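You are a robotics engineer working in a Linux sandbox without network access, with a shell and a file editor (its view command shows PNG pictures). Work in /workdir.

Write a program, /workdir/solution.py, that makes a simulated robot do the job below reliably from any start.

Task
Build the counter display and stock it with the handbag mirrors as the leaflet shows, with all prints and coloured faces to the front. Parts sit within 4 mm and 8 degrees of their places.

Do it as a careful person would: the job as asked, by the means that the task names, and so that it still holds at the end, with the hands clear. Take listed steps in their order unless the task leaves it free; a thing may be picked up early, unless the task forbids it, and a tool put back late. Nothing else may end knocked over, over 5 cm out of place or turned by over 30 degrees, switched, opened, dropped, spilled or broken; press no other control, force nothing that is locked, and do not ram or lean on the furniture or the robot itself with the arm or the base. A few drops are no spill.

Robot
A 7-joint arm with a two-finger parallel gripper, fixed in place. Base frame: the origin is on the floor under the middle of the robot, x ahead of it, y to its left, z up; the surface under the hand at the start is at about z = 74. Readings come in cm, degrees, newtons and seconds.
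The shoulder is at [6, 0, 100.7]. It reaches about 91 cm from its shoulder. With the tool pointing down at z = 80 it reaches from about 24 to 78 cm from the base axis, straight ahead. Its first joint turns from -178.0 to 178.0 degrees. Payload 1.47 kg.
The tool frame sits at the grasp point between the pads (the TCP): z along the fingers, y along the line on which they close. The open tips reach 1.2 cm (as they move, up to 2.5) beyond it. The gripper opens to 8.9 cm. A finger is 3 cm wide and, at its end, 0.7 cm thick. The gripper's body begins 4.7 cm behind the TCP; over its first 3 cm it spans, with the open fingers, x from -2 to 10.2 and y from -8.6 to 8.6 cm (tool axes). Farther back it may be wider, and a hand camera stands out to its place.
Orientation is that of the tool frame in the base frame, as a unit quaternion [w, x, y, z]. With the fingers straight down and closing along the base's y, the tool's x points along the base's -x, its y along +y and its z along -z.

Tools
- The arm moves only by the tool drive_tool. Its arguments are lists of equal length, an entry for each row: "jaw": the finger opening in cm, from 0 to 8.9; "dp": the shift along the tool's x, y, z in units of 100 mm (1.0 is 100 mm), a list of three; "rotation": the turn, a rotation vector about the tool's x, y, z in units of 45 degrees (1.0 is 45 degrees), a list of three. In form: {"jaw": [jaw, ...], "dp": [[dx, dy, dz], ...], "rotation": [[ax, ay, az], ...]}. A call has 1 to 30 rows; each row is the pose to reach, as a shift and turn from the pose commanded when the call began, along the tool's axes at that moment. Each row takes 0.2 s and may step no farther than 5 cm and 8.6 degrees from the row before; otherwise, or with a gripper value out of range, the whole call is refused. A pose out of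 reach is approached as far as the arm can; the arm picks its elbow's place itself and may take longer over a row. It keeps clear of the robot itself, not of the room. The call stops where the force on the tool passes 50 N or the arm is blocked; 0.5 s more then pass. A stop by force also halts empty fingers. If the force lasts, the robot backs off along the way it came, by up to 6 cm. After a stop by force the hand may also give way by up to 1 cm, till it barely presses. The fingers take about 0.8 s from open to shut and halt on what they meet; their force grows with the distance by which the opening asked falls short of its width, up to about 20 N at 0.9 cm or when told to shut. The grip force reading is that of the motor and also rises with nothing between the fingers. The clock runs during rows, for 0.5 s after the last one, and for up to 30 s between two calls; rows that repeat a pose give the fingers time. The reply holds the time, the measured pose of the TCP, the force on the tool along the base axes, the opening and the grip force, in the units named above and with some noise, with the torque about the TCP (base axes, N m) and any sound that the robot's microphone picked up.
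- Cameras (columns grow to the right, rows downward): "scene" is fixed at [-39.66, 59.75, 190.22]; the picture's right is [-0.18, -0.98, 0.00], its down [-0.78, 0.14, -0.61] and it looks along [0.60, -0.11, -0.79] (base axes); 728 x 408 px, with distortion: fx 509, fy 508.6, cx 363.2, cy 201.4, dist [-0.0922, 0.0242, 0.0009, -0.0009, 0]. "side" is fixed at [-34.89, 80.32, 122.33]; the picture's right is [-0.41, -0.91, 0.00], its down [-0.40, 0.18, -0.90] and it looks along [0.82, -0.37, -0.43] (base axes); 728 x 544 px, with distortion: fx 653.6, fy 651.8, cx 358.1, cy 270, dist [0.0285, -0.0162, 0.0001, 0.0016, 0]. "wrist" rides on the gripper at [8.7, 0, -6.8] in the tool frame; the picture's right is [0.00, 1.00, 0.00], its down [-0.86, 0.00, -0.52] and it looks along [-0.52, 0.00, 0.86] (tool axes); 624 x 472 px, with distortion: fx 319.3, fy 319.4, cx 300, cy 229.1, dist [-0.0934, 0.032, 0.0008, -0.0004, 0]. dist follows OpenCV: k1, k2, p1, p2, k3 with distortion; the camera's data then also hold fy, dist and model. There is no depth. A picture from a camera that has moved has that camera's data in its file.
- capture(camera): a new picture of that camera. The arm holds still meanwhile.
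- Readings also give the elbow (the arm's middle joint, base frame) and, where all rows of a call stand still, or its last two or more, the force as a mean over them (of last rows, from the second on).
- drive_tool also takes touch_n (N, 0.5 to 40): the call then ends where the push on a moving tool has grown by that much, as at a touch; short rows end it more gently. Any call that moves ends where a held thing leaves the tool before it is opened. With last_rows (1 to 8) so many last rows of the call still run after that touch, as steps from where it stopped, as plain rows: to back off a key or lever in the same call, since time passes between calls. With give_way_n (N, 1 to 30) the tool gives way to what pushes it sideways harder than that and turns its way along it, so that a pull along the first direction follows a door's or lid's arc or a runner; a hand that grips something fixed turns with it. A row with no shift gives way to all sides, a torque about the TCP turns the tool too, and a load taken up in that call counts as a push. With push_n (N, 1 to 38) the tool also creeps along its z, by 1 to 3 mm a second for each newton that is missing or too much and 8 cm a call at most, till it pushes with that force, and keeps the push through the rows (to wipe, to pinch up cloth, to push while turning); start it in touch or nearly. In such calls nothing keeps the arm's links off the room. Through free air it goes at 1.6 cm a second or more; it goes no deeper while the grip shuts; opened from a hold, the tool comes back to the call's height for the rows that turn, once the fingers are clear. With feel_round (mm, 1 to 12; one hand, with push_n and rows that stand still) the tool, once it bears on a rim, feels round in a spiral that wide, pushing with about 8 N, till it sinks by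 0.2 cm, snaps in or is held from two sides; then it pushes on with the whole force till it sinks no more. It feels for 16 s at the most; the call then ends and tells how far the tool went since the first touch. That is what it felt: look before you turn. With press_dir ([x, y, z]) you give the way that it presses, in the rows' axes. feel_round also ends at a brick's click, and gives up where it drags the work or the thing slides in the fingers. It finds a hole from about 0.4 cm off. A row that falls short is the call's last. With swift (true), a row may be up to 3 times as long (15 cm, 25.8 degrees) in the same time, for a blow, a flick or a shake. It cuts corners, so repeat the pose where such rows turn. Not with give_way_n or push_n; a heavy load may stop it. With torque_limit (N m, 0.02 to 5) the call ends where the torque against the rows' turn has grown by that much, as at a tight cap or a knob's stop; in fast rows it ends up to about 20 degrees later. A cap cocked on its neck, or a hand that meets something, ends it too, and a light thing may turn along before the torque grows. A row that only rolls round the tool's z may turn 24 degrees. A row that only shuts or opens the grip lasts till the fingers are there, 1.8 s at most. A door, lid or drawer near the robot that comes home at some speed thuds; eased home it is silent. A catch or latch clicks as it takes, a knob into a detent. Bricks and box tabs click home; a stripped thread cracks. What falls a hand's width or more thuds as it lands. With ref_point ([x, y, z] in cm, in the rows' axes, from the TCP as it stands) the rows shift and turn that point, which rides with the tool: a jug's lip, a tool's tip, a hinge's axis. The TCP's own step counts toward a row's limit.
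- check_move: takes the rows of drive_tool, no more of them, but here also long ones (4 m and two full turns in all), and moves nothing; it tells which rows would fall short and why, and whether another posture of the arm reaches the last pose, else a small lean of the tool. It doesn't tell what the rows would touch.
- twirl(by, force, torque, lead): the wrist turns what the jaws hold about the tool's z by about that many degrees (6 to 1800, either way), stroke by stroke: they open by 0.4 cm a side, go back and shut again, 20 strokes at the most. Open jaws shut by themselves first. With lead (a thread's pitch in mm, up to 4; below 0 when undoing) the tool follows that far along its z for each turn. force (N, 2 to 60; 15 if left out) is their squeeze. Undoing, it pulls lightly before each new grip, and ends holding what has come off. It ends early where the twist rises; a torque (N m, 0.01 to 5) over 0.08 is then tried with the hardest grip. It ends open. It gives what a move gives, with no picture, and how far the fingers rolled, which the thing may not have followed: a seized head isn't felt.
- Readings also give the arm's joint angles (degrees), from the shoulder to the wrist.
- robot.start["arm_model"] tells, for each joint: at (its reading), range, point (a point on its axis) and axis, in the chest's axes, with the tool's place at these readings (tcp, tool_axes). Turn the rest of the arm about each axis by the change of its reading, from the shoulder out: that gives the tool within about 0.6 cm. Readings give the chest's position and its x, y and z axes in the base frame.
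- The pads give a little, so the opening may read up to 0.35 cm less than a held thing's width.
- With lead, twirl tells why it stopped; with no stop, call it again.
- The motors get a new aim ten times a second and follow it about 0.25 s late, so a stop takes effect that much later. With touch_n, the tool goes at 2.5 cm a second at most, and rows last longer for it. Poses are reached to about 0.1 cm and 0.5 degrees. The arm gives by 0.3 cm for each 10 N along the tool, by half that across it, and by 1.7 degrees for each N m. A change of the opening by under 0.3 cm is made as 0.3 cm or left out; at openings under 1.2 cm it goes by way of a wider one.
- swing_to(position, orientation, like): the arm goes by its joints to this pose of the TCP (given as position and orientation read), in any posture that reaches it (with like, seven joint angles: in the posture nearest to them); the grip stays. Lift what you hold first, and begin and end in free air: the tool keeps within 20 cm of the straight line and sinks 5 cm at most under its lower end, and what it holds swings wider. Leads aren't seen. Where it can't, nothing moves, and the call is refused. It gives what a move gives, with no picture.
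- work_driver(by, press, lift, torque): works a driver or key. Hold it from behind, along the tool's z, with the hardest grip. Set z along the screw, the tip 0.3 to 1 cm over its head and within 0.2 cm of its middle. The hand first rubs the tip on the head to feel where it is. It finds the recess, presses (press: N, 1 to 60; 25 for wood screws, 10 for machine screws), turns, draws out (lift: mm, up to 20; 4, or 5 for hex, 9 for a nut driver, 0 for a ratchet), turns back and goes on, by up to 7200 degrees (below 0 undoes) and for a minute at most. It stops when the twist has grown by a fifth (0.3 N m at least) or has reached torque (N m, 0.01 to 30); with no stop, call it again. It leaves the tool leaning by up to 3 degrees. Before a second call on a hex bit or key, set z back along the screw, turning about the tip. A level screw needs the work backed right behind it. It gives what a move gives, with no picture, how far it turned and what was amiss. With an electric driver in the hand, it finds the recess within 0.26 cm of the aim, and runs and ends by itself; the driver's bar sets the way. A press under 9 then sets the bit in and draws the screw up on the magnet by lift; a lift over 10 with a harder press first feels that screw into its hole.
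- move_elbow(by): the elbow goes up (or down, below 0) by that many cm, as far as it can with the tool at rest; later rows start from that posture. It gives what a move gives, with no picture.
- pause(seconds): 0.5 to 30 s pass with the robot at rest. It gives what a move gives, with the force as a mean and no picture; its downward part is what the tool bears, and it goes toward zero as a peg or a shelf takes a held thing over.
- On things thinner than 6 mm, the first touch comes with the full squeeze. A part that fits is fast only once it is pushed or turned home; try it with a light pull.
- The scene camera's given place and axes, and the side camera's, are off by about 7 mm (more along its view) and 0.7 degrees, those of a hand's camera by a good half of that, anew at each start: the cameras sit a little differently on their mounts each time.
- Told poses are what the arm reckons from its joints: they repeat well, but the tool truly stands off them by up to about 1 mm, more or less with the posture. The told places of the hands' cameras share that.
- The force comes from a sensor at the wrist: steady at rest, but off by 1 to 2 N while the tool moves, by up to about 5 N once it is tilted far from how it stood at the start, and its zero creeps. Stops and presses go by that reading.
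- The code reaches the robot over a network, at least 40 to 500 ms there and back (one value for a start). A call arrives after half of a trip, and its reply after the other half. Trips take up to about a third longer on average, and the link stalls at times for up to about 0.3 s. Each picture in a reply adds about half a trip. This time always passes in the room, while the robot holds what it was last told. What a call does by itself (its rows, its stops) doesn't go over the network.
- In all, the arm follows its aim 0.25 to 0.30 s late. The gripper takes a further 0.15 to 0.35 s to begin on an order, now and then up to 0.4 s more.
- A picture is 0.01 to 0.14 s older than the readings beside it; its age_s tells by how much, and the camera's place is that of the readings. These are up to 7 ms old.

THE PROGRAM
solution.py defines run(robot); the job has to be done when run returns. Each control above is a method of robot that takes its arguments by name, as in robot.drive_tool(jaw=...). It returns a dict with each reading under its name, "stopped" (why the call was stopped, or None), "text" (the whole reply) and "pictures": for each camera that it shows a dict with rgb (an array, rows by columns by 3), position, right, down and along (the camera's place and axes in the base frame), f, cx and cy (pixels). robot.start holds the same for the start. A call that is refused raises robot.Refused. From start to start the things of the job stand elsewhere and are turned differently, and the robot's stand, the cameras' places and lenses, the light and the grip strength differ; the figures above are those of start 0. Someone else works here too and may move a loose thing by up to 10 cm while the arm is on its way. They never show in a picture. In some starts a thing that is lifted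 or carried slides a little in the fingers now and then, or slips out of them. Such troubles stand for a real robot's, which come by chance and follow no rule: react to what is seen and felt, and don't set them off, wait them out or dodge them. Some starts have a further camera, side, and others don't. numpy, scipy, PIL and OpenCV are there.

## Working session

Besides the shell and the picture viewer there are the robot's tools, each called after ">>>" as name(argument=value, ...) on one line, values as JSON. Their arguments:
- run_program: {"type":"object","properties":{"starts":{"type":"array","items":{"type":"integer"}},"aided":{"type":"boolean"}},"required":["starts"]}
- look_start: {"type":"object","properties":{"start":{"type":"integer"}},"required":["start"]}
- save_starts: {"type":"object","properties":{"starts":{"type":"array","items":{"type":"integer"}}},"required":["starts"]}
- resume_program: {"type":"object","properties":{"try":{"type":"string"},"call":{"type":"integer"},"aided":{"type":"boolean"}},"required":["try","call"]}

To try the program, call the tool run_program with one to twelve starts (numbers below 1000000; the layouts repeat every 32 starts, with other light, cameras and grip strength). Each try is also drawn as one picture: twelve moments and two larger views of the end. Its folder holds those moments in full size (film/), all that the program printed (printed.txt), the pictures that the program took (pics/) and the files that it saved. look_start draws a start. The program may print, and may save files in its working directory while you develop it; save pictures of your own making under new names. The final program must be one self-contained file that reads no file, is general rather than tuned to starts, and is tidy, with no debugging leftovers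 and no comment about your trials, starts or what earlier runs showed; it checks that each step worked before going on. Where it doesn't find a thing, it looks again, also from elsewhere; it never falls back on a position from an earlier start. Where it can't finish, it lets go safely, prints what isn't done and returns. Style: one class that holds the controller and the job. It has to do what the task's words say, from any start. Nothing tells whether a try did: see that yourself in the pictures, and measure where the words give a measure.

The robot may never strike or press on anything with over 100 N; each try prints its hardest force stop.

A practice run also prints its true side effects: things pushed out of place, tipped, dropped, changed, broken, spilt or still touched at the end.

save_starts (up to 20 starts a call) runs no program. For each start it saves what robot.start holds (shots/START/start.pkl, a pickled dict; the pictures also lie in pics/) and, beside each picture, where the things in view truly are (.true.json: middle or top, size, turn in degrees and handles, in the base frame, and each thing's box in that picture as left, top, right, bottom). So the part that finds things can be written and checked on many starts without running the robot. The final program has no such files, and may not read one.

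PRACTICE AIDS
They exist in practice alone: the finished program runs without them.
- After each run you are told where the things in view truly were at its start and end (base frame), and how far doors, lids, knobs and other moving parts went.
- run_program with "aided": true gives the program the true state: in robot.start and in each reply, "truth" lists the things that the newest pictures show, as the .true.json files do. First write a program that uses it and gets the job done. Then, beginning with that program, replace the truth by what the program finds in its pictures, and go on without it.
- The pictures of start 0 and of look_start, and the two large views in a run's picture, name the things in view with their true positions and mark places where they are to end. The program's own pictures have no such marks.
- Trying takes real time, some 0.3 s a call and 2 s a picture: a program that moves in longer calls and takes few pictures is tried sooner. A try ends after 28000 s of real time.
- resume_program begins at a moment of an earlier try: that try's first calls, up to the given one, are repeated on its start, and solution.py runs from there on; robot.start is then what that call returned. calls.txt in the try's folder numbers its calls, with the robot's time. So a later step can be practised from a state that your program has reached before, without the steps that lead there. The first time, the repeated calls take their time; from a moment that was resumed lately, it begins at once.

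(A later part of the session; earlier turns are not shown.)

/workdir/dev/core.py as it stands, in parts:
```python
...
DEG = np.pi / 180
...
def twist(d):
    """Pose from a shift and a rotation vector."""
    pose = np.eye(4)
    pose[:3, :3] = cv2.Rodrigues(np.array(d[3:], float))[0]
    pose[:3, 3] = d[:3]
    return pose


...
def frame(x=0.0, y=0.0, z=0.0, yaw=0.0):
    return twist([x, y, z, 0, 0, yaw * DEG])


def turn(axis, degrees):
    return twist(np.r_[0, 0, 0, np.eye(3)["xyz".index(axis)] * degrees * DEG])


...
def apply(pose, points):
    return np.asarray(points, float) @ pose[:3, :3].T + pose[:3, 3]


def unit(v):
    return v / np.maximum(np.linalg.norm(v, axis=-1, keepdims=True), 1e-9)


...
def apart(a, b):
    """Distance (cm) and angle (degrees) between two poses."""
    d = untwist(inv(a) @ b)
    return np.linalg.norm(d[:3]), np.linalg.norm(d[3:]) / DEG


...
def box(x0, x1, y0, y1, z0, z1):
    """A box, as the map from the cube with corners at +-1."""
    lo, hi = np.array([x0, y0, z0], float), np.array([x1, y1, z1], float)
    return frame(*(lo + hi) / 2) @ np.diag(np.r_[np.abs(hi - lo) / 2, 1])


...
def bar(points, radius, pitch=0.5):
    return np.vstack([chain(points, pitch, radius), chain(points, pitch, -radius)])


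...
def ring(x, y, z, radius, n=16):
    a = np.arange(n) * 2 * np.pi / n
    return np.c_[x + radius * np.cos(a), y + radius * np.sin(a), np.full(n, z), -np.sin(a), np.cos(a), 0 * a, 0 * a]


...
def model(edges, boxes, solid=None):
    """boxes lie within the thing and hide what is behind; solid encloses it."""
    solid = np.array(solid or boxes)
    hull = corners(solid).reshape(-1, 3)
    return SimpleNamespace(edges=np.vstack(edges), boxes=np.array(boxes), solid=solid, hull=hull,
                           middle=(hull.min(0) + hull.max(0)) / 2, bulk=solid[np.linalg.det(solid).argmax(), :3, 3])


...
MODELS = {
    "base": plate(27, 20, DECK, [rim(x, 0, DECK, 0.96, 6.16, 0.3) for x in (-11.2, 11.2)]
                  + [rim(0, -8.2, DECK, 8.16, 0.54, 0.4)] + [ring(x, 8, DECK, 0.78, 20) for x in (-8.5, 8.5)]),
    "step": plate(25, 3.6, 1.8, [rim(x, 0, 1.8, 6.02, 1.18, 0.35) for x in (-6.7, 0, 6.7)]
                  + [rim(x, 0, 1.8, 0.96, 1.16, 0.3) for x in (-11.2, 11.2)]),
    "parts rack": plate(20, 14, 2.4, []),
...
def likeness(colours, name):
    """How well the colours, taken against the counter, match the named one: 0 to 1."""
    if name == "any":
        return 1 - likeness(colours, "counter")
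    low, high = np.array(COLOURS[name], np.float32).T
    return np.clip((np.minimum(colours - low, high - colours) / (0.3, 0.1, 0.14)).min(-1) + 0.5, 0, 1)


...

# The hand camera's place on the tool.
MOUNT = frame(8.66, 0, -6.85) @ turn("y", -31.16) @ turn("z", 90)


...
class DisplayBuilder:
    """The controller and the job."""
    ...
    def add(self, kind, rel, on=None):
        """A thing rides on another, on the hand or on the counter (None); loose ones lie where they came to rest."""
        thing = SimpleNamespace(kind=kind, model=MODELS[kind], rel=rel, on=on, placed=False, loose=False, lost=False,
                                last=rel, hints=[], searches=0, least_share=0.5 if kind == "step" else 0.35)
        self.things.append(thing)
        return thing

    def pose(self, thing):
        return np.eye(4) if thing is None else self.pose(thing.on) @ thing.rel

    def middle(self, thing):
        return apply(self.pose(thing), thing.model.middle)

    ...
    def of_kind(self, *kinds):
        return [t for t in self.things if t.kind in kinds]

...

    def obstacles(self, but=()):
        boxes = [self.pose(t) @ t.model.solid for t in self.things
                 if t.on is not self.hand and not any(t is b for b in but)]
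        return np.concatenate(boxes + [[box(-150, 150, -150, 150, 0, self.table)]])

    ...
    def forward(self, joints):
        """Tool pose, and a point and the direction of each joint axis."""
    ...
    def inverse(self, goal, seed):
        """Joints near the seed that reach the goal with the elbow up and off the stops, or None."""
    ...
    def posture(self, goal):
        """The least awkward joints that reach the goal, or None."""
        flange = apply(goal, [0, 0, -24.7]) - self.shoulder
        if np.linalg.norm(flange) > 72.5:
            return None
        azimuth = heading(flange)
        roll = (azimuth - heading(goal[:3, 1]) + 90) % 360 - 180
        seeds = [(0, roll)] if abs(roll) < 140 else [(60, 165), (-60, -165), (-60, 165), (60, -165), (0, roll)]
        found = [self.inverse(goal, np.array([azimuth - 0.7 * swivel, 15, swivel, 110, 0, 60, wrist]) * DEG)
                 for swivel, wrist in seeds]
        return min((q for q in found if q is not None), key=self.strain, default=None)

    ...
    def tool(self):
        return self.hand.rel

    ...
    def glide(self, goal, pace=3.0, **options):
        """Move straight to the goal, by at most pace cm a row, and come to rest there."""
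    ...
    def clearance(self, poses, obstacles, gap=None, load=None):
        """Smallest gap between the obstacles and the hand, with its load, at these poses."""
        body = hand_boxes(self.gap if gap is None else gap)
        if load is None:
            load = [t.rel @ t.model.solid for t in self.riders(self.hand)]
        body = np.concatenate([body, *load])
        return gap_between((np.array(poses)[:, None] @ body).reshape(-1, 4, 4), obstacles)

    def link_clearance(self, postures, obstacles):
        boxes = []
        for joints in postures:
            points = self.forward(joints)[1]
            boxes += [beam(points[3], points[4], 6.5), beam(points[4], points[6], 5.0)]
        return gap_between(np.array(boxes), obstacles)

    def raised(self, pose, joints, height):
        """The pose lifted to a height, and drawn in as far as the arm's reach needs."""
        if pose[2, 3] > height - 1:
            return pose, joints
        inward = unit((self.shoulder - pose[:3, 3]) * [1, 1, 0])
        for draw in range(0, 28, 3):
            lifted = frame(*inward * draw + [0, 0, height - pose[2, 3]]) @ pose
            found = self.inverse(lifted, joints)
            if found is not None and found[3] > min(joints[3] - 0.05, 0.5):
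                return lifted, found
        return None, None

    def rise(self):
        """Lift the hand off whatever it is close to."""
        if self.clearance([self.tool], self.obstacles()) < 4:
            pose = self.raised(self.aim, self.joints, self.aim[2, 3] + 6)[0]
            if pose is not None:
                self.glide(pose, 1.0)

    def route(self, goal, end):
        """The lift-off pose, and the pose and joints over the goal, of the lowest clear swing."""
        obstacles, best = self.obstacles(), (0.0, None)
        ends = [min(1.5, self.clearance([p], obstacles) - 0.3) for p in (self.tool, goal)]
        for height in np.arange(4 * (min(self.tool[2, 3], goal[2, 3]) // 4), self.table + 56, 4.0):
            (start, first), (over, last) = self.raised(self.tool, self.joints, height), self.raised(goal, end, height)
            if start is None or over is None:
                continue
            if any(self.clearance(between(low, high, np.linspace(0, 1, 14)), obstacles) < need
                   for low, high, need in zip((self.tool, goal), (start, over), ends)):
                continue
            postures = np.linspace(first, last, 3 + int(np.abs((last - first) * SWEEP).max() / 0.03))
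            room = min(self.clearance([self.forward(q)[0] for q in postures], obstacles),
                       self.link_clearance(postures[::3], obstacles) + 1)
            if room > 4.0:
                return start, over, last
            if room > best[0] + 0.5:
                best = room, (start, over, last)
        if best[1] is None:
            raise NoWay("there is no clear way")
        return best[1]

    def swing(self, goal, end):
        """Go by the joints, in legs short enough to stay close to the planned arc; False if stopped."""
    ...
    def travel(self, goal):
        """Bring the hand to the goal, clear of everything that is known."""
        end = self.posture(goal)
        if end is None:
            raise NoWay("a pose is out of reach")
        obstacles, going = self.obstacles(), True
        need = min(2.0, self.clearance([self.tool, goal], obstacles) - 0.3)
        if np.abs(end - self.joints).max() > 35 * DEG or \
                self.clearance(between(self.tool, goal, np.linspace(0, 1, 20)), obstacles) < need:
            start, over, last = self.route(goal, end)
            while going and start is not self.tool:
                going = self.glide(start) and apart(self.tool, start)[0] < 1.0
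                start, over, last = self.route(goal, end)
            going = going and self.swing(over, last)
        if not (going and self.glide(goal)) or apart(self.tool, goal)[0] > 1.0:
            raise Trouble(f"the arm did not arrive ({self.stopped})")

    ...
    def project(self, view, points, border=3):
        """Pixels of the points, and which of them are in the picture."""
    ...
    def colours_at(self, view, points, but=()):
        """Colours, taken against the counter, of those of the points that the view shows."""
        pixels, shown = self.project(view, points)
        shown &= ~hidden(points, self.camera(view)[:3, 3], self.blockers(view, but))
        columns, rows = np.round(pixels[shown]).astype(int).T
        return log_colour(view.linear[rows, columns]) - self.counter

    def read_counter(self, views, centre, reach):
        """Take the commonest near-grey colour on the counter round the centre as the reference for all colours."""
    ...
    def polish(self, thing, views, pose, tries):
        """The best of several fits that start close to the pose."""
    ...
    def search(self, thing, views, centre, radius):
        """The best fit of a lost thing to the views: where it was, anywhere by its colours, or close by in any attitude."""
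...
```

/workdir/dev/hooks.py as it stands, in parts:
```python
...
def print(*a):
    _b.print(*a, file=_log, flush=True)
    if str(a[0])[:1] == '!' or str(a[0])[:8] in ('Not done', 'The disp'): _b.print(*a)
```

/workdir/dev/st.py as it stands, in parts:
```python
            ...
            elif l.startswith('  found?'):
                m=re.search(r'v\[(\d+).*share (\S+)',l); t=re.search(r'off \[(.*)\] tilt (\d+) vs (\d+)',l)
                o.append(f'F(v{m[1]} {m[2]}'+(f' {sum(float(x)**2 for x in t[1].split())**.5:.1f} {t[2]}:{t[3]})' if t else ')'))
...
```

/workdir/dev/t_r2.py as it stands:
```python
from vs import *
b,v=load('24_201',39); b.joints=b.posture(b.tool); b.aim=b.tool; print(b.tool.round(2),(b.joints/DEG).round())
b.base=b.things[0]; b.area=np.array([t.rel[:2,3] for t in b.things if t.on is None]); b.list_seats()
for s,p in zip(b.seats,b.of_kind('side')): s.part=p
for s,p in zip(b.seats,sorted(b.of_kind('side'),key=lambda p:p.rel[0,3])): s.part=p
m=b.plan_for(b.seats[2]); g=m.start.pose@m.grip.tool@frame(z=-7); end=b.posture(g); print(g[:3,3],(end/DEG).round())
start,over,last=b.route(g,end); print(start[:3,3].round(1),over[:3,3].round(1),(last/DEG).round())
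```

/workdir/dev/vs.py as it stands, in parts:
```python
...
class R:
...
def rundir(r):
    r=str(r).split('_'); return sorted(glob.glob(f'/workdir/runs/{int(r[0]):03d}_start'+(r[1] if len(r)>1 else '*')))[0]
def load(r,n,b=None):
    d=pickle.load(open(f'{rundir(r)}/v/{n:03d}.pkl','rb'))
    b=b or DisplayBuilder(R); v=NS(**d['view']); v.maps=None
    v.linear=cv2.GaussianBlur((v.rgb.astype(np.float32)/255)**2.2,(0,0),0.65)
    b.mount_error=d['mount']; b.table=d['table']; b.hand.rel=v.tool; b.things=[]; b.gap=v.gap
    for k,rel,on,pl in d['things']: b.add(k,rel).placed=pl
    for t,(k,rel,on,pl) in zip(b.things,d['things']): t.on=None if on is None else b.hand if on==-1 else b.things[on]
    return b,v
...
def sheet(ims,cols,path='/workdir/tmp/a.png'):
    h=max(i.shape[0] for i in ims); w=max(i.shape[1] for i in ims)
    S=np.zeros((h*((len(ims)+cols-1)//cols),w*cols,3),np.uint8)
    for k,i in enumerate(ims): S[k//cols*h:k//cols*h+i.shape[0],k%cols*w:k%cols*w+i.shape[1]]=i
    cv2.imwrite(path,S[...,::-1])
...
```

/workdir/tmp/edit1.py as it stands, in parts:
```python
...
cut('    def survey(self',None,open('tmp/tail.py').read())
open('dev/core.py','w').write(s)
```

```bash
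cd /workdir/dev; cat > t_mast.py <<'E'
from vs import *
import re
b=DisplayBuilder(R)
M=box(-9.5,-4.5,16,21,74,170)[None]
rows=set()
for f in glob.glob('../runs/02[34]_*/log.txt'):
    for l in open(f):
        if 'REFUSED' in l:
            a=re.findall(r'\[[^\]]*\]',l); rows.add((a[0],a[1]))
out=[]
for a,c in rows:
    qa,qc=np.array(eval(a))*DEG,np.array(eval(c))*DEG
    def g(q):
        T,P,A=b.forward(q); d=lambda u,v:min(np.linalg.norm((u+(v-u)*s)[:2]-[-7,18.5]) for s in np.linspace(0,1,20))
        return np.round([d(P[1],P[3]),d(P[3],P[4]),d(P[4],P[6]),b.link_clearance([q],M),b.clearance([T],M,4,[])],1).tolist()
    out.append((np.abs(qa-qc).max()/DEG,g(qa),g(qc)))
for o in sorted(out)[:8]+sorted(out)[-8:]: print(round(o[0]),o[1],o[2])
print(sorted(round(o[2][3],1) for o in out)[::6])
E
python3 t_mast.py
```

```text
1 [18.4, 3.9, 11.3, -6.1, 6.0] [17.9, 3.6, 11.3, -6.4, 6.0]
1 [18.4, 3.9, 11.3, -6.1, 6.0] [17.9, 3.6, 11.3, -6.4, 6.0]
1 [18.8, 4.1, 14.9, -5.9, 6.0] [18.4, 4.2, 15.2, -5.8, 6.0]
1 [22.6, 3.5, 10.6, -6.4, 6.0] [22.6, 3.2, 10.5, -6.8, 6.0]
2 [18.4, 3.9, 11.3, -6.1, 6.0] [17.9, 3.6, 11.3, -6.4, 6.0]
2 [18.5, 4.0, 12.8, -6.0, 6.0] [18.5, 3.7, 12.6, -6.4, 6.0]
2 [18.5, 4.0, 12.8, -6.0, 6.0] [18.5, 3.7, 12.6, -6.4, 6.0]
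2 [18.8, 4.1, 14.9, -5.9, 6.0] [18.4, 3.8, 14.8, -6.2, 6.0]
84 [18.4, 3.9, 11.3, -6.1, 6.0] [16.0, 3.6, 11.8, -6.3, 6.0]
86 [18.4, 3.9, 11.3, -6.1, 6.0] [16.0, 4.0, 12.0, -5.9, 6.0]
93 [17.9, 3.8, 13.0, -6.2, 6.0] [17.5, 3.6, 12.1, -6.4, 6.0]
144 [16.5, 8.0, 17.9, -1.7, 6.0] [17.0, 3.6, 11.6, -6.4, 6.0]
148 [16.7, 4.3, 13.0, -5.7, 6.0] [17.0, 3.6, 11.6, -6.4, 6.0]
167 [18.4, 3.9, 11.3, -6.1, 6.0] [13.5, 3.9, 12.4, -6.1, 6.0]
172 [18.4, 3.9, 11.3, -6.1, 6.0] [13.5, 3.9, 12.4, -6.1, 6.0]
185 [17.9, 3.8, 13.0, -6.2, 6.0] [17.0, 3.6, 11.6, -6.4, 6.0]
[-9.9, -9.6, -9.3, -9.1, -8.4, -8.0, -7.6, -7.4, -7.2, -7.1, -6.8, -6.5, -6.4, -6.4, -6.2, -6.1, -6.0, -5.8, -5.3, 6.0]
```

```bash
cd /workdir; python3 - <<'E'
import numpy as np,pickle,cv2
A=[];B=[]
for s,pts in ((0,[(381,291),(440,228),(490,175)]),(8,[(170,156),(94,10)]),(12,[(140,204),(14,100)]),(11,[(431,283),(533,190)]),(13,[(473,299),(543,249)])):
    d=pickle.load(open(f'shots/{s}/start.pkl','rb')); p=d['pictures']['scene']
    K=np.array([[p['f'],0,p['cx']],[0,p.get('fy',p['f']),p['cy']],[0,0,1]])
    xy=cv2.undistortPoints(np.array(pts,float)[:,None]/.75,K,np.array(p.get('dist',np.zeros(5)),float))[:,0]
    o=np.array(p['position']); R=[np.array(p['right'])*x+np.array(p['down'])*y+p['along'] for x,y in xy]
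    print(s,[round(np.degrees(np.arctan2(r[1],r[0])),1) for r in R],(o+R[0]*(74-o[2])/R[0][2]).round(1))
    for r in R: n=np.array([-r[1],r[0]])/np.hypot(*r[:2]); A.append(n); B.append(n@o[:2])
x=np.linalg.lstsq(np.array(A),np.array(B),rcond=None)[0]; print(x,(np.array(A)@x-B).round(1))
E
cd dev; python3 - <<'E'
from vs import *
b=DisplayBuilder(R); print(b.arm.points.round(1)); 
for q in ([-57,-48,1,145,1,42,-1],[97,-3,17,127,-60,75,127],[174,-3,-57,135,-74,70,132],[88,2,27,138,-63,47,91]):
    T,P,A=b.forward(np.array(q)*DEG); print(P[3:].round(1).tolist(),A[4].round(2))
E
grep -h -m3 REFUSED ../runs/024_start205/log.txt | cut -c1-200
```

```text
0 [np.float64(-53.0), np.float64(-55.4), np.float64(-56.7)] [-10.3  20.8  74. ]
8 [np.float64(145.2), np.float64(146.4)] [-7.1 17.9 74. ]
12 [np.float64(108.0), np.float64(107.5)] [-7.1 18.3 74. ]
11 [np.float64(-84.7), np.float64(-81.7)] [-10.4  14.5  74. ]
13 [np.float64(-133.1), np.float64(-132.1)] [-14.9  14.   74. ]
[-9.3358408  18.49151007] [-0.6  1.5  2.7  0.8 -1.   2.   2.6  1.4 -0.9  1.   0.1]
[[  6.    0.  100.7]
 [  6.    0.  100.7]
 [  2.7  -7.1 129. ]
 [  7.   -4.3 130.1]
 [ 35.4  16.  126.4]
 [ 35.4  16.  126.4]
 [ 41.4  20.7 116.7]]
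[[-3.9, 15.4, 124.2], [15.6, -13.7, 127.7], [15.6, -13.7, 127.7], [22.3, -23.8, 125.4]] [ 0.55 -0.83 -0.12]
[[4.1, 3.3, 130.2], [-9.1, 33.2, 117.4], [-9.1, 33.2, 117.4], [-5.5, 41.4, 108.9]] [-0.33  0.76 -0.56]
[[5.2, 4.5, 130.1], [-9.3, 31.1, 112.3], [-9.3, 31.1, 112.3], [-6.9, 39.4, 103.5]] [-0.36  0.63 -0.69]
[[3.8, 5.8, 129.8], [-8.3, 31.0, 108.7], [-8.3, 31.0, 108.7], [-10.0, 38.2, 98.8]] [-0.28  0.58 -0.76]
   swing REFUSED it found no way there; nothing moved [-11.0, -1.0, 2.0, 117.0, 44.0, 40.0, -86.0] [-51.0, 4.0, 10.0, 123.0, 126.0, -17.0, -113.0] [64.0, -2.0, 105.0] [37.0, -42.0, 96.0]
   swing REFUSED it found no way there; nothing moved [-19.0, 1.0, -6.0, 120.0, 85.0, 12.0, -100.0] [-51.0, 4.0, 10.0, 123.0, 126.0, -17.0, -113.0] [61.0, -28.0, 106.0] [37.0, -42.0, 96.0]
   swing REFUSED it found no way there; nothing moved [-24.0, -51.0, 0.0, 170.0, 4.0, 61.0, -101.0] [-58.0, -55.0, 16.0, 171.0, 27.0, 73.0, -116.0] [26.0, -8.0, 88.0] [23.0, -9.0, 88.0]
```

```bash
cd /workdir; python3 - <<'E'
s=open('dev/core.py').read()
old=s[s.index('    def raised(self, pose, joints, height):'):s.index('    def rise(self):')]
new='''    def raised(self, pose, joints, height):
        """The pose lifted to a height, and drawn in or pushed out as far as the elbow's range needs."""
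        if pose[2, 3] > height - 1:
            return pose, joints
        relief = unit((apply(pose, FLANGE) - self.shoulder) * [1, 1, 0]) * np.sign(joints[3] - 2.0)
        for draw in range(0, 28, 3):
            lifted = frame(*relief * draw + [0, 0, height - pose[2, 3]]) @ pose
            found = self.inverse(lifted, joints)
            if found is not None and min(joints[3] - 0.05, 0.5) < found[3] < max(joints[3], 2.7):
                return lifted, found
        return None, None

'''
s=s.replace(old,new)
s=s.replace("flange = apply(goal, [0, 0, -24.7]) - self.shoulder","flange = apply(goal, FLANGE) - self.shoulder")
s=s.replace('''# The hand camera's place on the tool.
MOUNT = frame(8.66, 0, -6.85) @ turn("y", -31.16) @ turn("z", 90)
''','''# The places of the hand camera and of the arm's flange on the tool, and the mast on the robot's stand.
MOUNT = frame(8.66, 0, -6.85) @ turn("y", -31.16) @ turn("z", 90)
FLANGE = (0, 0, -24.7)
MAST = box(-10.5, -9, 17, 18.5, 70, 170)
''')
s=s.replace("return np.concatenate(boxes + [[box(-150, 150, -150, 150, 0, self.table)]])","return np.concatenate(boxes + [[MAST, box(-150, 150, -150, 150, 0, self.table)]])")
s=s.replace('''    def obstacles(self, but=()):
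''','''    def obstacles(self, but=()):
        """Boxes round everything that the hand could hit; the counter comes last."""
''')
s=s.replace('''    def route(self, goal, end):
        """The lift-off pose, and the pose and joints over the goal, of the lowest clear swing."""''','''    def route(self, goal, end, lift=True):
        """The lift-off pose, and the pose and joints over the goal, of the lowest clear swing."""''')
s=s.replace("(start, first), (over, last) = self.raised(self.tool, self.joints, height), self.raised(goal, end, height)",
"(start, first), (over, last) = self.raised(self.tool, self.joints, height * lift), self.raised(goal, end, height)")
s=s.replace('''                going = self.glide(start) and apart(self.tool, start)[0] < 1.0
                start, over, last = self.route(goal, end)
''','''                going = self.glide(start)
                start, over, last = self.route(goal, end, lift=apart(self.tool, start)[0] < 1.0)
''')
open('dev/core.py','w').write(s)
E
cat > dev/fv.py <<'E'
"""fv.py "[(run,firstview),...]": the find with its overlay, cropped"""
from vs import *
import re
ims=[]; sz=int(sys.argv[2]) if len(sys.argv)>2 else 110
for r,n in eval(sys.argv[1]):
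    l=[l for l in open(rundir(r)+'/log.txt') if l.startswith('  found?') and f'v[{n},' in l][0]
    kind=l.split()[1]; ids,p=map(eval,re.findall(r'\[[^\]]*\]',l)[:2]); P=twist(np.array(p)*[1,1,1,DEG,DEG,DEG])
    for i in (ids+ids)[:4]:
        b,v=load(r,i); t=b.add(kind,P); b.things=[u for u in b.things if u is t or u.kind!=kind or apart(b.pose(u),P)[0]>6]
        c=np.clip(b.project(v,b.middle(t)[None])[0][0],sz,[624-sz,472-sz]).astype(int)
        im=np.ascontiguousarray(draw(b,v,200/sz,[t],(c[0]-sz,c[1]-sz,c[0]+sz,c[1]+sz))); cv2.putText(im,f'{r}:{i}',(5,18),0,.5,(255,0,0),1); ims.append(im)
sheet(ims,4)
E
cd dev; python3 t_r2.py; python3 fv.py "[('24_202',70),('24_203',72),('24_205',58)]" 130; awk '/== right post/,/== price/' ../runs/024_start202/log.txt | grep -v "fit \|swing" | cut -c1-170 | head
```

```text
[[ 1.800e-01 -7.000e-02  9.800e-01  3.176e+01]
 [-2.000e-02 -1.000e+00 -6.000e-02 -2.202e+01]
 [ 9.800e-01 -1.000e-02 -1.800e-01  8.063e+01]
 [ 0.000e+00  0.000e+00  0.000e+00  1.000e+00]] [  -3.   50.  -64.  167.  125.  123. -165.]
[ 25.46777994 -43.69961705  83.8487761 ] [-66.  12.   0. 125.   0.  43.  22.]
[ 31.8 -22.  116. ] [ 25.5 -43.7 116. ] [-66.   3.  -0.  81.   0.  95.  22.]
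== right post t 775.6
Right post: there is no way to bring a post.

== right post t 775.6
Right post: there is no way to bring a post.

== price ticket t 775.6
== right post t 1899.2
Right post: there is no way to bring a post.
```

View /workdir/tmp/a.png

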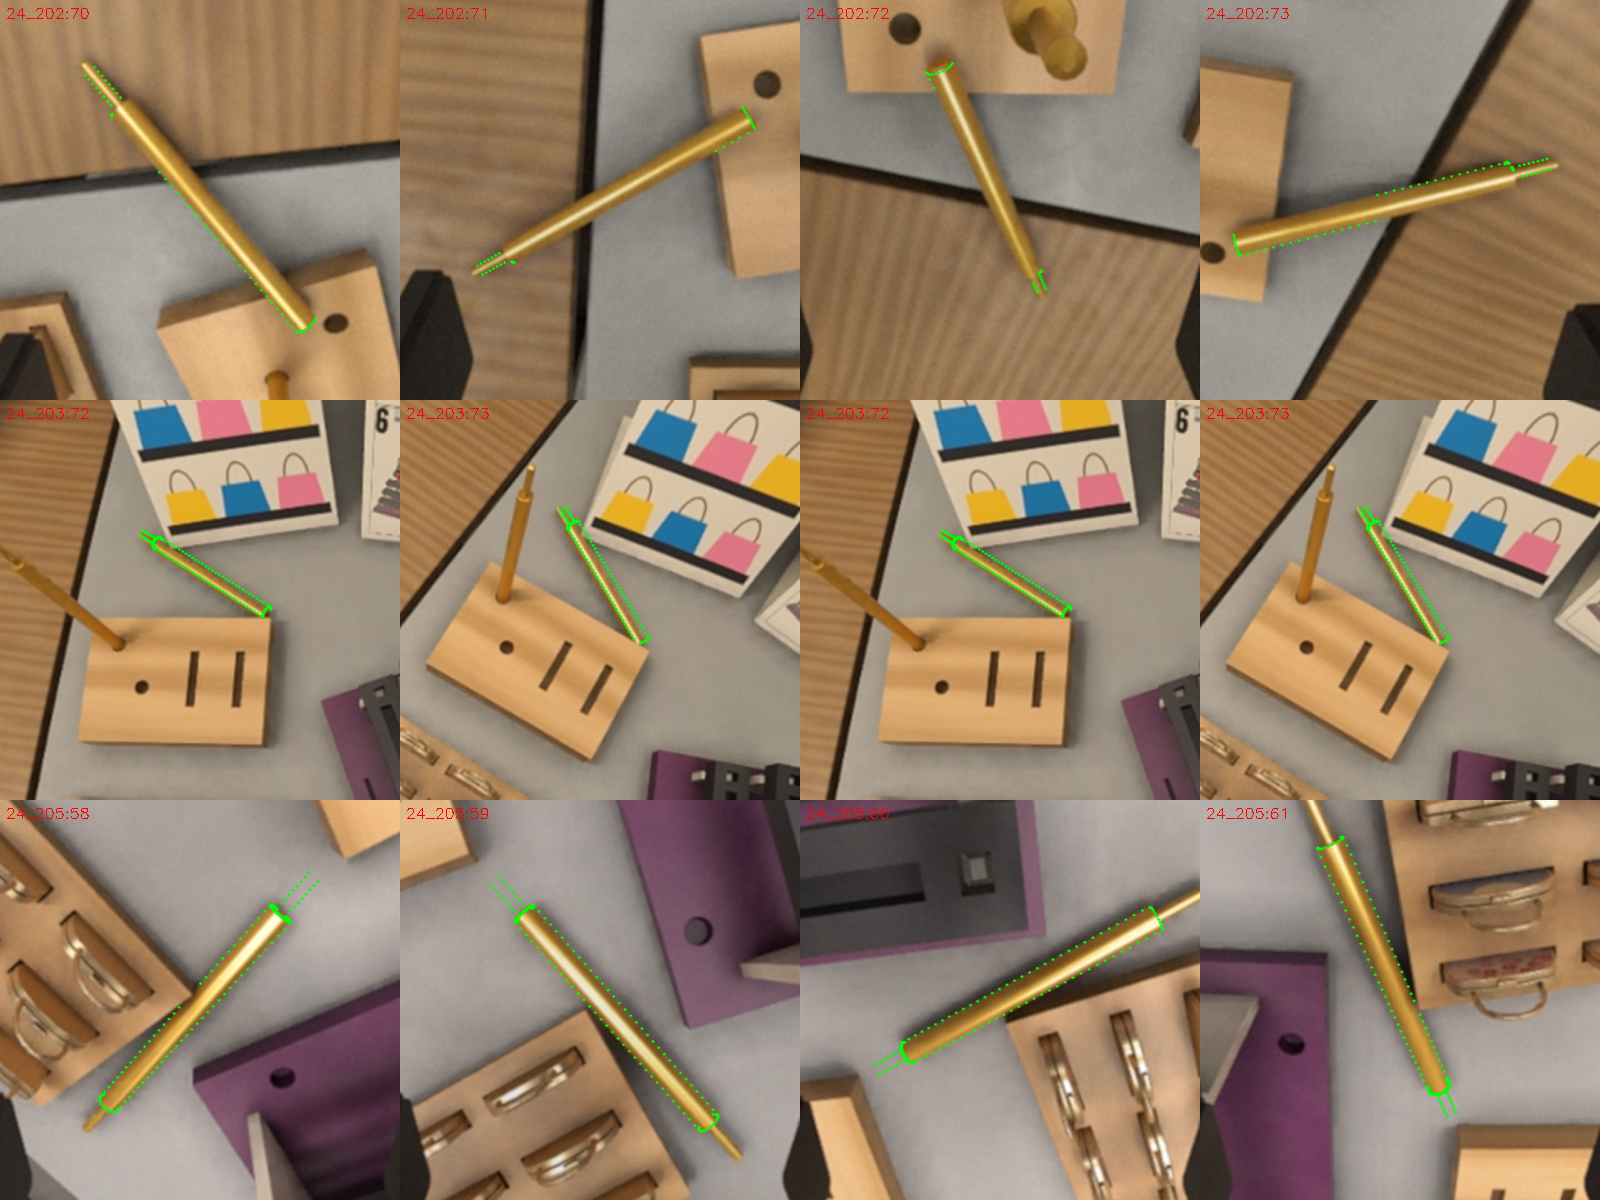

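```bash
cd /workdir/dev; cat > t_post.py <<'E'
from vs import *
import re
D=MODELS['post']
S=model([bar([(0,0,.2),(0,0,16.2)],.7),bar([(0,0,16.5),(0,0,19.2)],.32,.15),ring(0,0,.05,.69,16),ring(0,0,16.28,.69,16)],list(D.boxes),list(D.solid))
for f in sorted(glob.glob('../runs/02[0-4]_*/log.txt')):
    r=f.split('/')[2].replace('start','').lstrip('0')
    for l in open(f):
        if not l.startswith('  found? post'): continue
        ids,p=map(eval,re.findall(r'\[[^\]]*\]',l)[:2]); P=twist(np.array(p)*[1,1,1,DEG,DEG,DEG])
        t_=re.search(r'off \[(.*)\] tilt (\d+)',l); off=np.linalg.norm([float(x) for x in t_[1].split()]) if t_ else -1
        b=load(r,ids[0])[0]; V=[load(r,i)[1] for i in ids]; b.read_counter(V,b.things[0].rel[:2,3],25)
        t=min(b.of_kind('post'),key=lambda u:apart(b.pose(u),P)[0]); t.on=None; t.lost=True; o=''
        for Q in (P,P@frame(z=16.3)@turn('x',180)):
            t.rel=Q; o+=' |'
            for M in (D,S):
                t.model=M; ft=b.polish(t,V,Q,4); o+=f' {ft.share:.2f}'
            for z0,z1,w in ((1,15,.4),(16.8,19,.15),(-2.7,-.6,.15)):
                pts=apply(ft.pose,list(product((-w,0,w),(-w,0,w),np.linspace(z0,z1,8))))
                o+=f' c{likeness(np.vstack([b.colours_at(v,pts,[t]) for v in V]),"brass").mean():.2f}'
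        print(r,ids[0],f'off {off:.1f} tilt {t_[2] if t_ else "?"}',o,flush=True)
E
timeout 570 python3 t_post.py 2>&1 | tail -45
```

```text
/workdir/dev/t_post.py:19: RuntimeWarning: Mean of empty slice.
  o+=f' c{likeness(np.vstack([b.colours_at(v,pts,[t]) for v in V]),"brass").mean():.2f}'
numpy/_core/_methods.py:144: RuntimeWarning: invalid value encountered in scalar divide
  ret = ret.dtype.type(ret / rcount)
20_0 77 off 0.1 tilt 0  | 0.80 0.79 c0.76 c0.97 cnan | 0.57 0.77 c0.79 cnan c0.97
20_2 83 off 0.1 tilt 94  | 0.00 0.00 c0.12 c0.40 c0.00 | 0.00 0.00 cnan cnan c0.55
20_2 91 off 0.1 tilt 94  | 0.39 0.00 c0.73 c0.54 c0.04 | 0.00 0.00 c0.77 c0.01 c0.57
20_2 101 off 0.1 tilt 94  | 0.53 0.51 c0.65 c0.56 c0.00 | 0.53 0.42 c0.64 c0.01 c0.43
20_2 115 off 0.1 tilt 0  | 0.80 0.85 c0.80 c0.99 cnan | 0.61 0.84 c0.81 cnan c0.98
20_4 49 off 0.1 tilt 0  | 0.82 0.90 c0.98 c0.98 cnan | 0.00 0.00 c0.91 cnan c0.39
22_3 56 off 2.9 tilt 90  | 0.59 0.48 c0.71 c0.00 c0.31 | 0.59 0.51 c0.72 c0.33 c0.00
22_3 64 off 2.9 tilt 90  | 0.60 0.48 c0.71 c0.00 c0.30 | 0.58 0.53 c0.69 c0.25 c0.00
22_3 74 off 2.9 tilt 90  | 0.61 0.49 c0.73 c0.00 c0.37 | 0.58 0.54 c0.70 c0.28 c0.00
22_3 106 off 0.1 tilt 90  | 0.70 0.66 c0.73 c0.35 c0.00 | 0.66 0.62 c0.75 c0.00 c0.39
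22_6 79 off 0.1 tilt 78  | 0.80 0.79 c0.69 c0.59 c0.01 | 0.74 0.59 c0.70 c0.01 c0.61
22_6 87 off 0.1 tilt 84  | 0.00 0.00 c0.23 c0.68 c0.00 | 0.00 0.00 cnan cnan c0.55
23_109 56 off -1.0 tilt ?  | 0.82 0.87 c0.90 c0.98 cnan | 0.80 0.84 c0.90 cnan c0.98
24_200 80 off 0.1 tilt 0  | 0.82 0.87 c0.66 c0.93 c0.14 | 0.00 0.00 c0.63 c0.13 c0.75
24_200 97 off 0.1 tilt 0  | 0.84 0.89 c0.96 c0.99 cnan | 0.85 0.87 c0.98 cnan c0.99
24_202 70 off 0.1 tilt 99  | 0.00 0.00 c1.00 c0.62 c0.00 | 0.00 0.00 cnan cnan c0.41
24_202 78 off 3.0 tilt 99  | 0.49 0.43 c0.66 c0.00 c0.46 | 0.48 0.48 c0.70 c0.47 c0.01
24_202 88 off 48.6 tilt 99  | 0.55 0.42 c0.25 c0.00 c0.00 | 0.49 0.52 c0.22 c0.00 c0.00
24_202 97 off 0.1 tilt 0  | 0.79 0.81 c0.97 c0.98 cnan | 0.00 0.00 c0.97 cnan c0.96
24_203 72 off 0.9 tilt 90  | 0.57 0.60 c0.29 c0.16 c0.00 | 0.55 0.54 c0.27 c0.00 c0.02
24_203 78 off 0.9 tilt 90  | 0.59 0.58 c0.37 c0.02 c0.00 | 0.53 0.54 c0.26 c0.00 c0.05
24_203 86 off 1.0 tilt 90  | 0.60 0.60 c0.29 c0.02 c0.00 | 0.58 0.56 c0.27 c0.00 c0.02
24_203 92 off 1.0 tilt 90  | 0.59 0.57 c0.14 c0.05 c0.00 | 0.58 0.53 c0.09 c0.00 c0.00
24_203 97 off 0.5 tilt 90  | 0.60 0.59 c0.14 c0.00 c0.00 | 0.64 0.57 c0.12 c0.00 c0.00
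24_203 105 off 1.2 tilt 90  | 0.61 0.61 c0.08 c0.00 c0.00 | 0.58 0.54 c0.10 c0.00 c0.00
24_203 111 off 0.9 tilt 90  | 0.50 0.51 c0.25 c0.03 c0.01 | 0.46 0.45 c0.25 c0.00 c0.01
24_203 117 off 0.7 tilt 90  | 0.55 0.54 c0.25 c0.07 c0.00 | 0.48 0.47 c0.23 c0.00 c0.02
24_203 125 off 1.3 tilt 90  | 0.53 0.56 c0.22 c0.01 c0.00 | 0.52 0.49 c0.26 c0.00 c0.01
24_203 143 off 0.2 tilt 7  | 0.81 0.82 c0.94 c0.86 cnan | 0.00 0.00 c0.94 cnan c0.87
24_204 88 off 0.5 tilt 0  | 0.82 0.87 c0.92 c0.99 cnan | 0.00 0.00 c0.92 cnan c0.99
24_205 58 off 2.9 tilt 90  | 0.52 0.37 c0.69 c0.00 c0.35 | 0.53 0.42 c0.67 c0.37 c0.00
24_205 66 off 0.1 tilt 90  | 0.51 0.43 c0.67 c0.36 c0.00 | 0.50 0.35 c0.68 c0.00 c0.34
24_205 76 off 0.1 tilt 90  | 0.51 0.54 c0.50 c0.08 c0.00 | 0.51 0.37 c0.68 c0.00 c0.38
24_205 140 off 0.1 tilt 0  | 0.74 0.84 c0.83 c0.96 cnan | 0.00 0.00 c0.86 cnan c0.97
24_205 155 off 0.2 tilt 90  | 0.65 0.59 c0.71 c0.61 c0.00 | 0.58 0.44 c0.71 c0.00 c0.62
```

```bash
cd /workdir; awk '/== price ticket/,/== header/' runs/024_start204/log.txt | grep -v "reply t\|swing\|glide 0.5" | awk '/found\?/{f=1} f' | cut -c1-175 | head -42; awk '/== price ticket/,/== header/' runs/024_start204/log.txt | grep "seated\|glide 0.1" | tail -4 | cut -c1-150
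```

```text
  found? ticket v[102, 103, 104, 105] share 0.87 n 592 [54.11, -32.49, 74.82, -0.64, 0.7, -92.58] TRUE price ticket off [-0.03  0.09  0.08] tilt 0 vs 1
 plan ticket -> price ticket cost 2.66 pinch [0.0, 0.0, 2.4] w 0.4 gcost 0.0 look [ 1. -0. -0.] z [-0.  0. -1.] worldz [-0.01  0.   -1.  ] -> [ 0.  0. -1.] open 1.5 0.3s
   fit ticket+0 v[106] share 0.97 n 157 d [0.03, -0.05, 0.0, 0.02, 0.02, 0.16] sd [0.01, 0.03, 0.05, 0.15, 0.14, 0.07] 0.2s
   fit ticket+0 v[107] share 0.86 n 156 d [0.02, -0.01, -0.02, 0.01, -0.11, -0.03] sd [0.01, 0.03, 0.05, 0.15, 0.13, 0.06] 0.3s
     shut 0.38 20.5 [-0.1   0.49  0.5 ]
     TRUTH v108 price ticket off(tool axes) [-0.13  0.01 -0.15] dz 0.15 tilt 1 vs 1 yaw 0 gap 0.38
   fit ticket*+0 v[108] share 0.80 n 89 d [-0.01, -0.01, 0.04, -1.22, -0.41, -0.82] sd [0.04, 0.01, 0.08, 0.15, 0.48, 0.18] 0.2s
   fit ticket*+0 v[108] share 0.80 n 89 d [-0.0, 0.0, 0.0, -0.01, 0.0, -0.02] sd [0.01, 0.01, 0.01, 0.13, 0.17, 0.17] 0.0s
   fit ticket*+0 v[108] share 0.80 n 89 d [-0.01, 0.0, -0.57, 0.02, 0.15, -0.04] sd [0.03, 0.01, 0.07, 0.14, 0.46, 0.17] 0.0s
   fit ticket*+0 v[108] share 0.88 n 85 d [-0.22, -0.01, -0.24, -0.07, -7.24, 0.43] sd [0.07, 0.02, 0.18, 0.16, 1.9, 0.23] 0.0s
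     TRUTH v109 price ticket off(tool axes) [ 0.47 -0.09  0.11] dz -0.04 tilt 8 vs 0 yaw -0 gap 0.38
   fit base+7 v[109] share 0.72 n 439 d [0.06, -0.11, -0.27, 0.23, 0.05, -0.04] sd [0.01, 0.01, 0.01, 0.06, 0.08, 0.05] 0.5s
   fit ticket*+0 v[109] share 0.83 n 89 d [-0.0, -0.02, -0.0, 0.88, 0.02, 0.27] sd [0.01, 0.01, 0.01, 0.18, 0.17, 0.23] 0.1s
   fit ticket*+0 v[109] share 0.87 n 89 d [0.04, -0.02, -0.7, 0.96, -0.14, 0.28] sd [0.05, 0.02, 0.13, 0.19, 0.51, 0.22] 0.1s
   fit ticket*+0 v[109] share 0.94 n 90 d [0.23, -0.06, -0.48, 0.95, -1.13, 0.57] sd [0.07, 0.01, 0.15, 0.18, 0.59, 0.23] 0.1s
     TRUTH v110 price ticket off(tool axes) [-0.03  0.06  0.35] dz -0.35 tilt 2 vs 1 yaw 0 gap 0.38
   fit base+7 v[110] share 0.70 n 175 d [0.02, -0.09, -0.01, 0.02, -0.06, -0.05] sd [0.01, 0.01, 0.01, 0.07, 0.07, 0.05] 0.3s
   fit ticket*+0 v[110] share 0.88 n 89 d [0.0, -0.01, -0.0, 0.82, 0.02, 0.15] sd [0.01, 0.01, 0.01, 0.19, 0.17, 0.25] 0.1s
   fit ticket*+0 v[110] share 0.90 n 89 d [0.02, -0.01, -0.64, 0.89, -0.05, 0.22] sd [0.04, 0.02, 0.09, 0.19, 0.47, 0.25] 0.1s
   fit ticket*+0 v[110] share 0.95 n 90 d [0.2, -0.06, -0.42, 0.99, -0.98, 0.56] sd [0.06, 0.02, 0.14, 0.18, 0.57, 0.24] 0.1s
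     glide 0.1 {'touch_n': 5} err [0.0, -0.02, 2.23, -0.03, -0.08, -0.05] F [0.  0.3 1. ]
     TRUTH v111 price ticket off(tool axes) [0.03 0.07 0.26] dz -0.25 tilt 2 vs 0 yaw 0 gap 0.38
   fit base+7 v[111] share 0.69 n 175 d [0.01, 0.0, 0.0, -0.01, -0.07, 0.09] sd [0.02, 0.01, 0.01, 0.07, 0.09, 0.06] 0.2s
   fit ticket*+0 v[111] share 0.90 n 89 d [0.0, -0.01, -0.0, 0.84, 0.01, 0.16] sd [0.01, 0.01, 0.01, 0.18, 0.17, 0.25] 0.0s
   fit ticket*+0 v[111] share 0.91 n 89 d [0.02, -0.01, -0.64, 0.91, -0.08, 0.25] sd [0.03, 0.02, 0.08, 0.19, 0.47, 0.25] 0.0s
   fit ticket*+0 v[111] share 0.95 n 90 d [0.19, -0.06, -0.41, 0.98, -1.03, 0.62] sd [0.06, 0.02, 0.14, 0.19, 0.57, 0.24] 0.1s
     glide 0.1 {'touch_n': 5} err [-0.02, 0.04, 2.08, -0.01, 0.03, -0.05] F [0.3 0.5 0.3]
     TRUTH v112 price ticket off(tool axes) [0.   0.07 0.23] dz -0.23 tilt 2 vs 0 yaw 0 gap 0.38
   fit base+7 v[112] share 0.69 n 174 d [0.01, -0.0, 0.0, 0.0, 0.0, 0.01] sd [0.01, 0.01, 0.01, 0.07, 0.08, 0.06] 0.2s
   fit ticket*+0 v[112] share 0.90 n 89 d [0.0, -0.01, -0.0, 0.86, 0.0, 0.15] sd [0.01, 0.01, 0.01, 0.18, 0.17, 0.25] 0.0s
   fit ticket*+0 v[112] share 0.91 n 89 d [0.02, -0.01, -0.64, 0.95, -0.09, 0.24] sd [0.03, 0.02, 0.08, 0.19, 0.47, 0.25] 0.0s
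   fit ticket*+0 v[112] share 0.95 n 90 d [0.2, -0.06, -0.43, 0.98, -1.09, 0.59] sd [0.06, 0.02, 0.14, 0.18, 0.56, 0.24] 0.0s
     glide 0.1 {'touch_n': 5} err [0.08, -0.0, 2.22, -0.2, -0.38, -0.32] F [0.  0.5 0.9]
     TRUTH v113 price ticket off(tool axes) [-0.03  0.02  0.3 ] dz -0.30 tilt 2 vs 1 yaw -0 gap 0.38
   fit base+7 v[113] share 0.68 n 172 d [-0.01, -0.01, -0.01, -0.01, -0.03, 0.03] sd [0.01, 0.01, 0.01, 0.07, 0.09, 0.06] 0.2s
   fit ticket*+0 v[113] share 0.89 n 89 d [0.0, -0.01, -0.0, 0.87, 0.0, 0.17] sd [0.01, 0.01, 0.01, 0.19, 0.17, 0.25] 0.0s
   fit ticket*+0 v[113] share 0.90 n 89 d [0.02, -0.01, -0.64, 0.97, -0.09, 0.26] sd [0.03, 0.02, 0.08, 0.19, 0.47, 0.25] 0.0s
   fit ticket*+0 v[113] share 0.95 n 90 d [0.19, -0.06, -0.41, 1.01, -1.03, 0.57] sd [0.06, 0.02, 0.14, 0.18, 0.57, 0.24] 0.0s
     glide 0.1 {'touch_n': 5} err [0.1, -0.02, 2.23, 0.08, -0.02, -0.3] F [0.2 0.3 1. ]
     TRUTH v114 price ticket off(tool axes) [-0.04  0.03  0.2 ] dz -0.20 tilt 2 vs 1 yaw -0 gap 0.38
   fit base+7 v[114] share 0.68 n 173 d [0.01, -0.01, 0.02, -0.1, -0.07, 0.05] sd [0.01, 0.01, 0.01, 0.07, 0.08, 0.05] 0.2s
   fit ticket*+0 v[114] share 0.90 n 89 d [0.0, -0.01, -0.0, 0.86, 0.01, 0.18] sd [0.01, 0.01, 0.01, 0.18, 0.17, 0.25] 0.0s
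     glide 0.1 {'touch_n': 5} err [0.1, -0.02, 1.79, 0.04, -0.31, -0.31] F [0.  0.8 0.7]
     glide 0.1 {'touch_n': 5} err [0.13, -0.01, 1.79, 0.2, -0.2, -0.23] F [0.1 0.3 0.6]
     glide 0.1 {'touch_n': 5} err [0.08, -0.03, 0.89, 0.1, -0.18, -0.32] F [0.  0.6 0.7]
     seated [0.15, 0.01, 0.09, -0.17, 0.17, -0.32]
```

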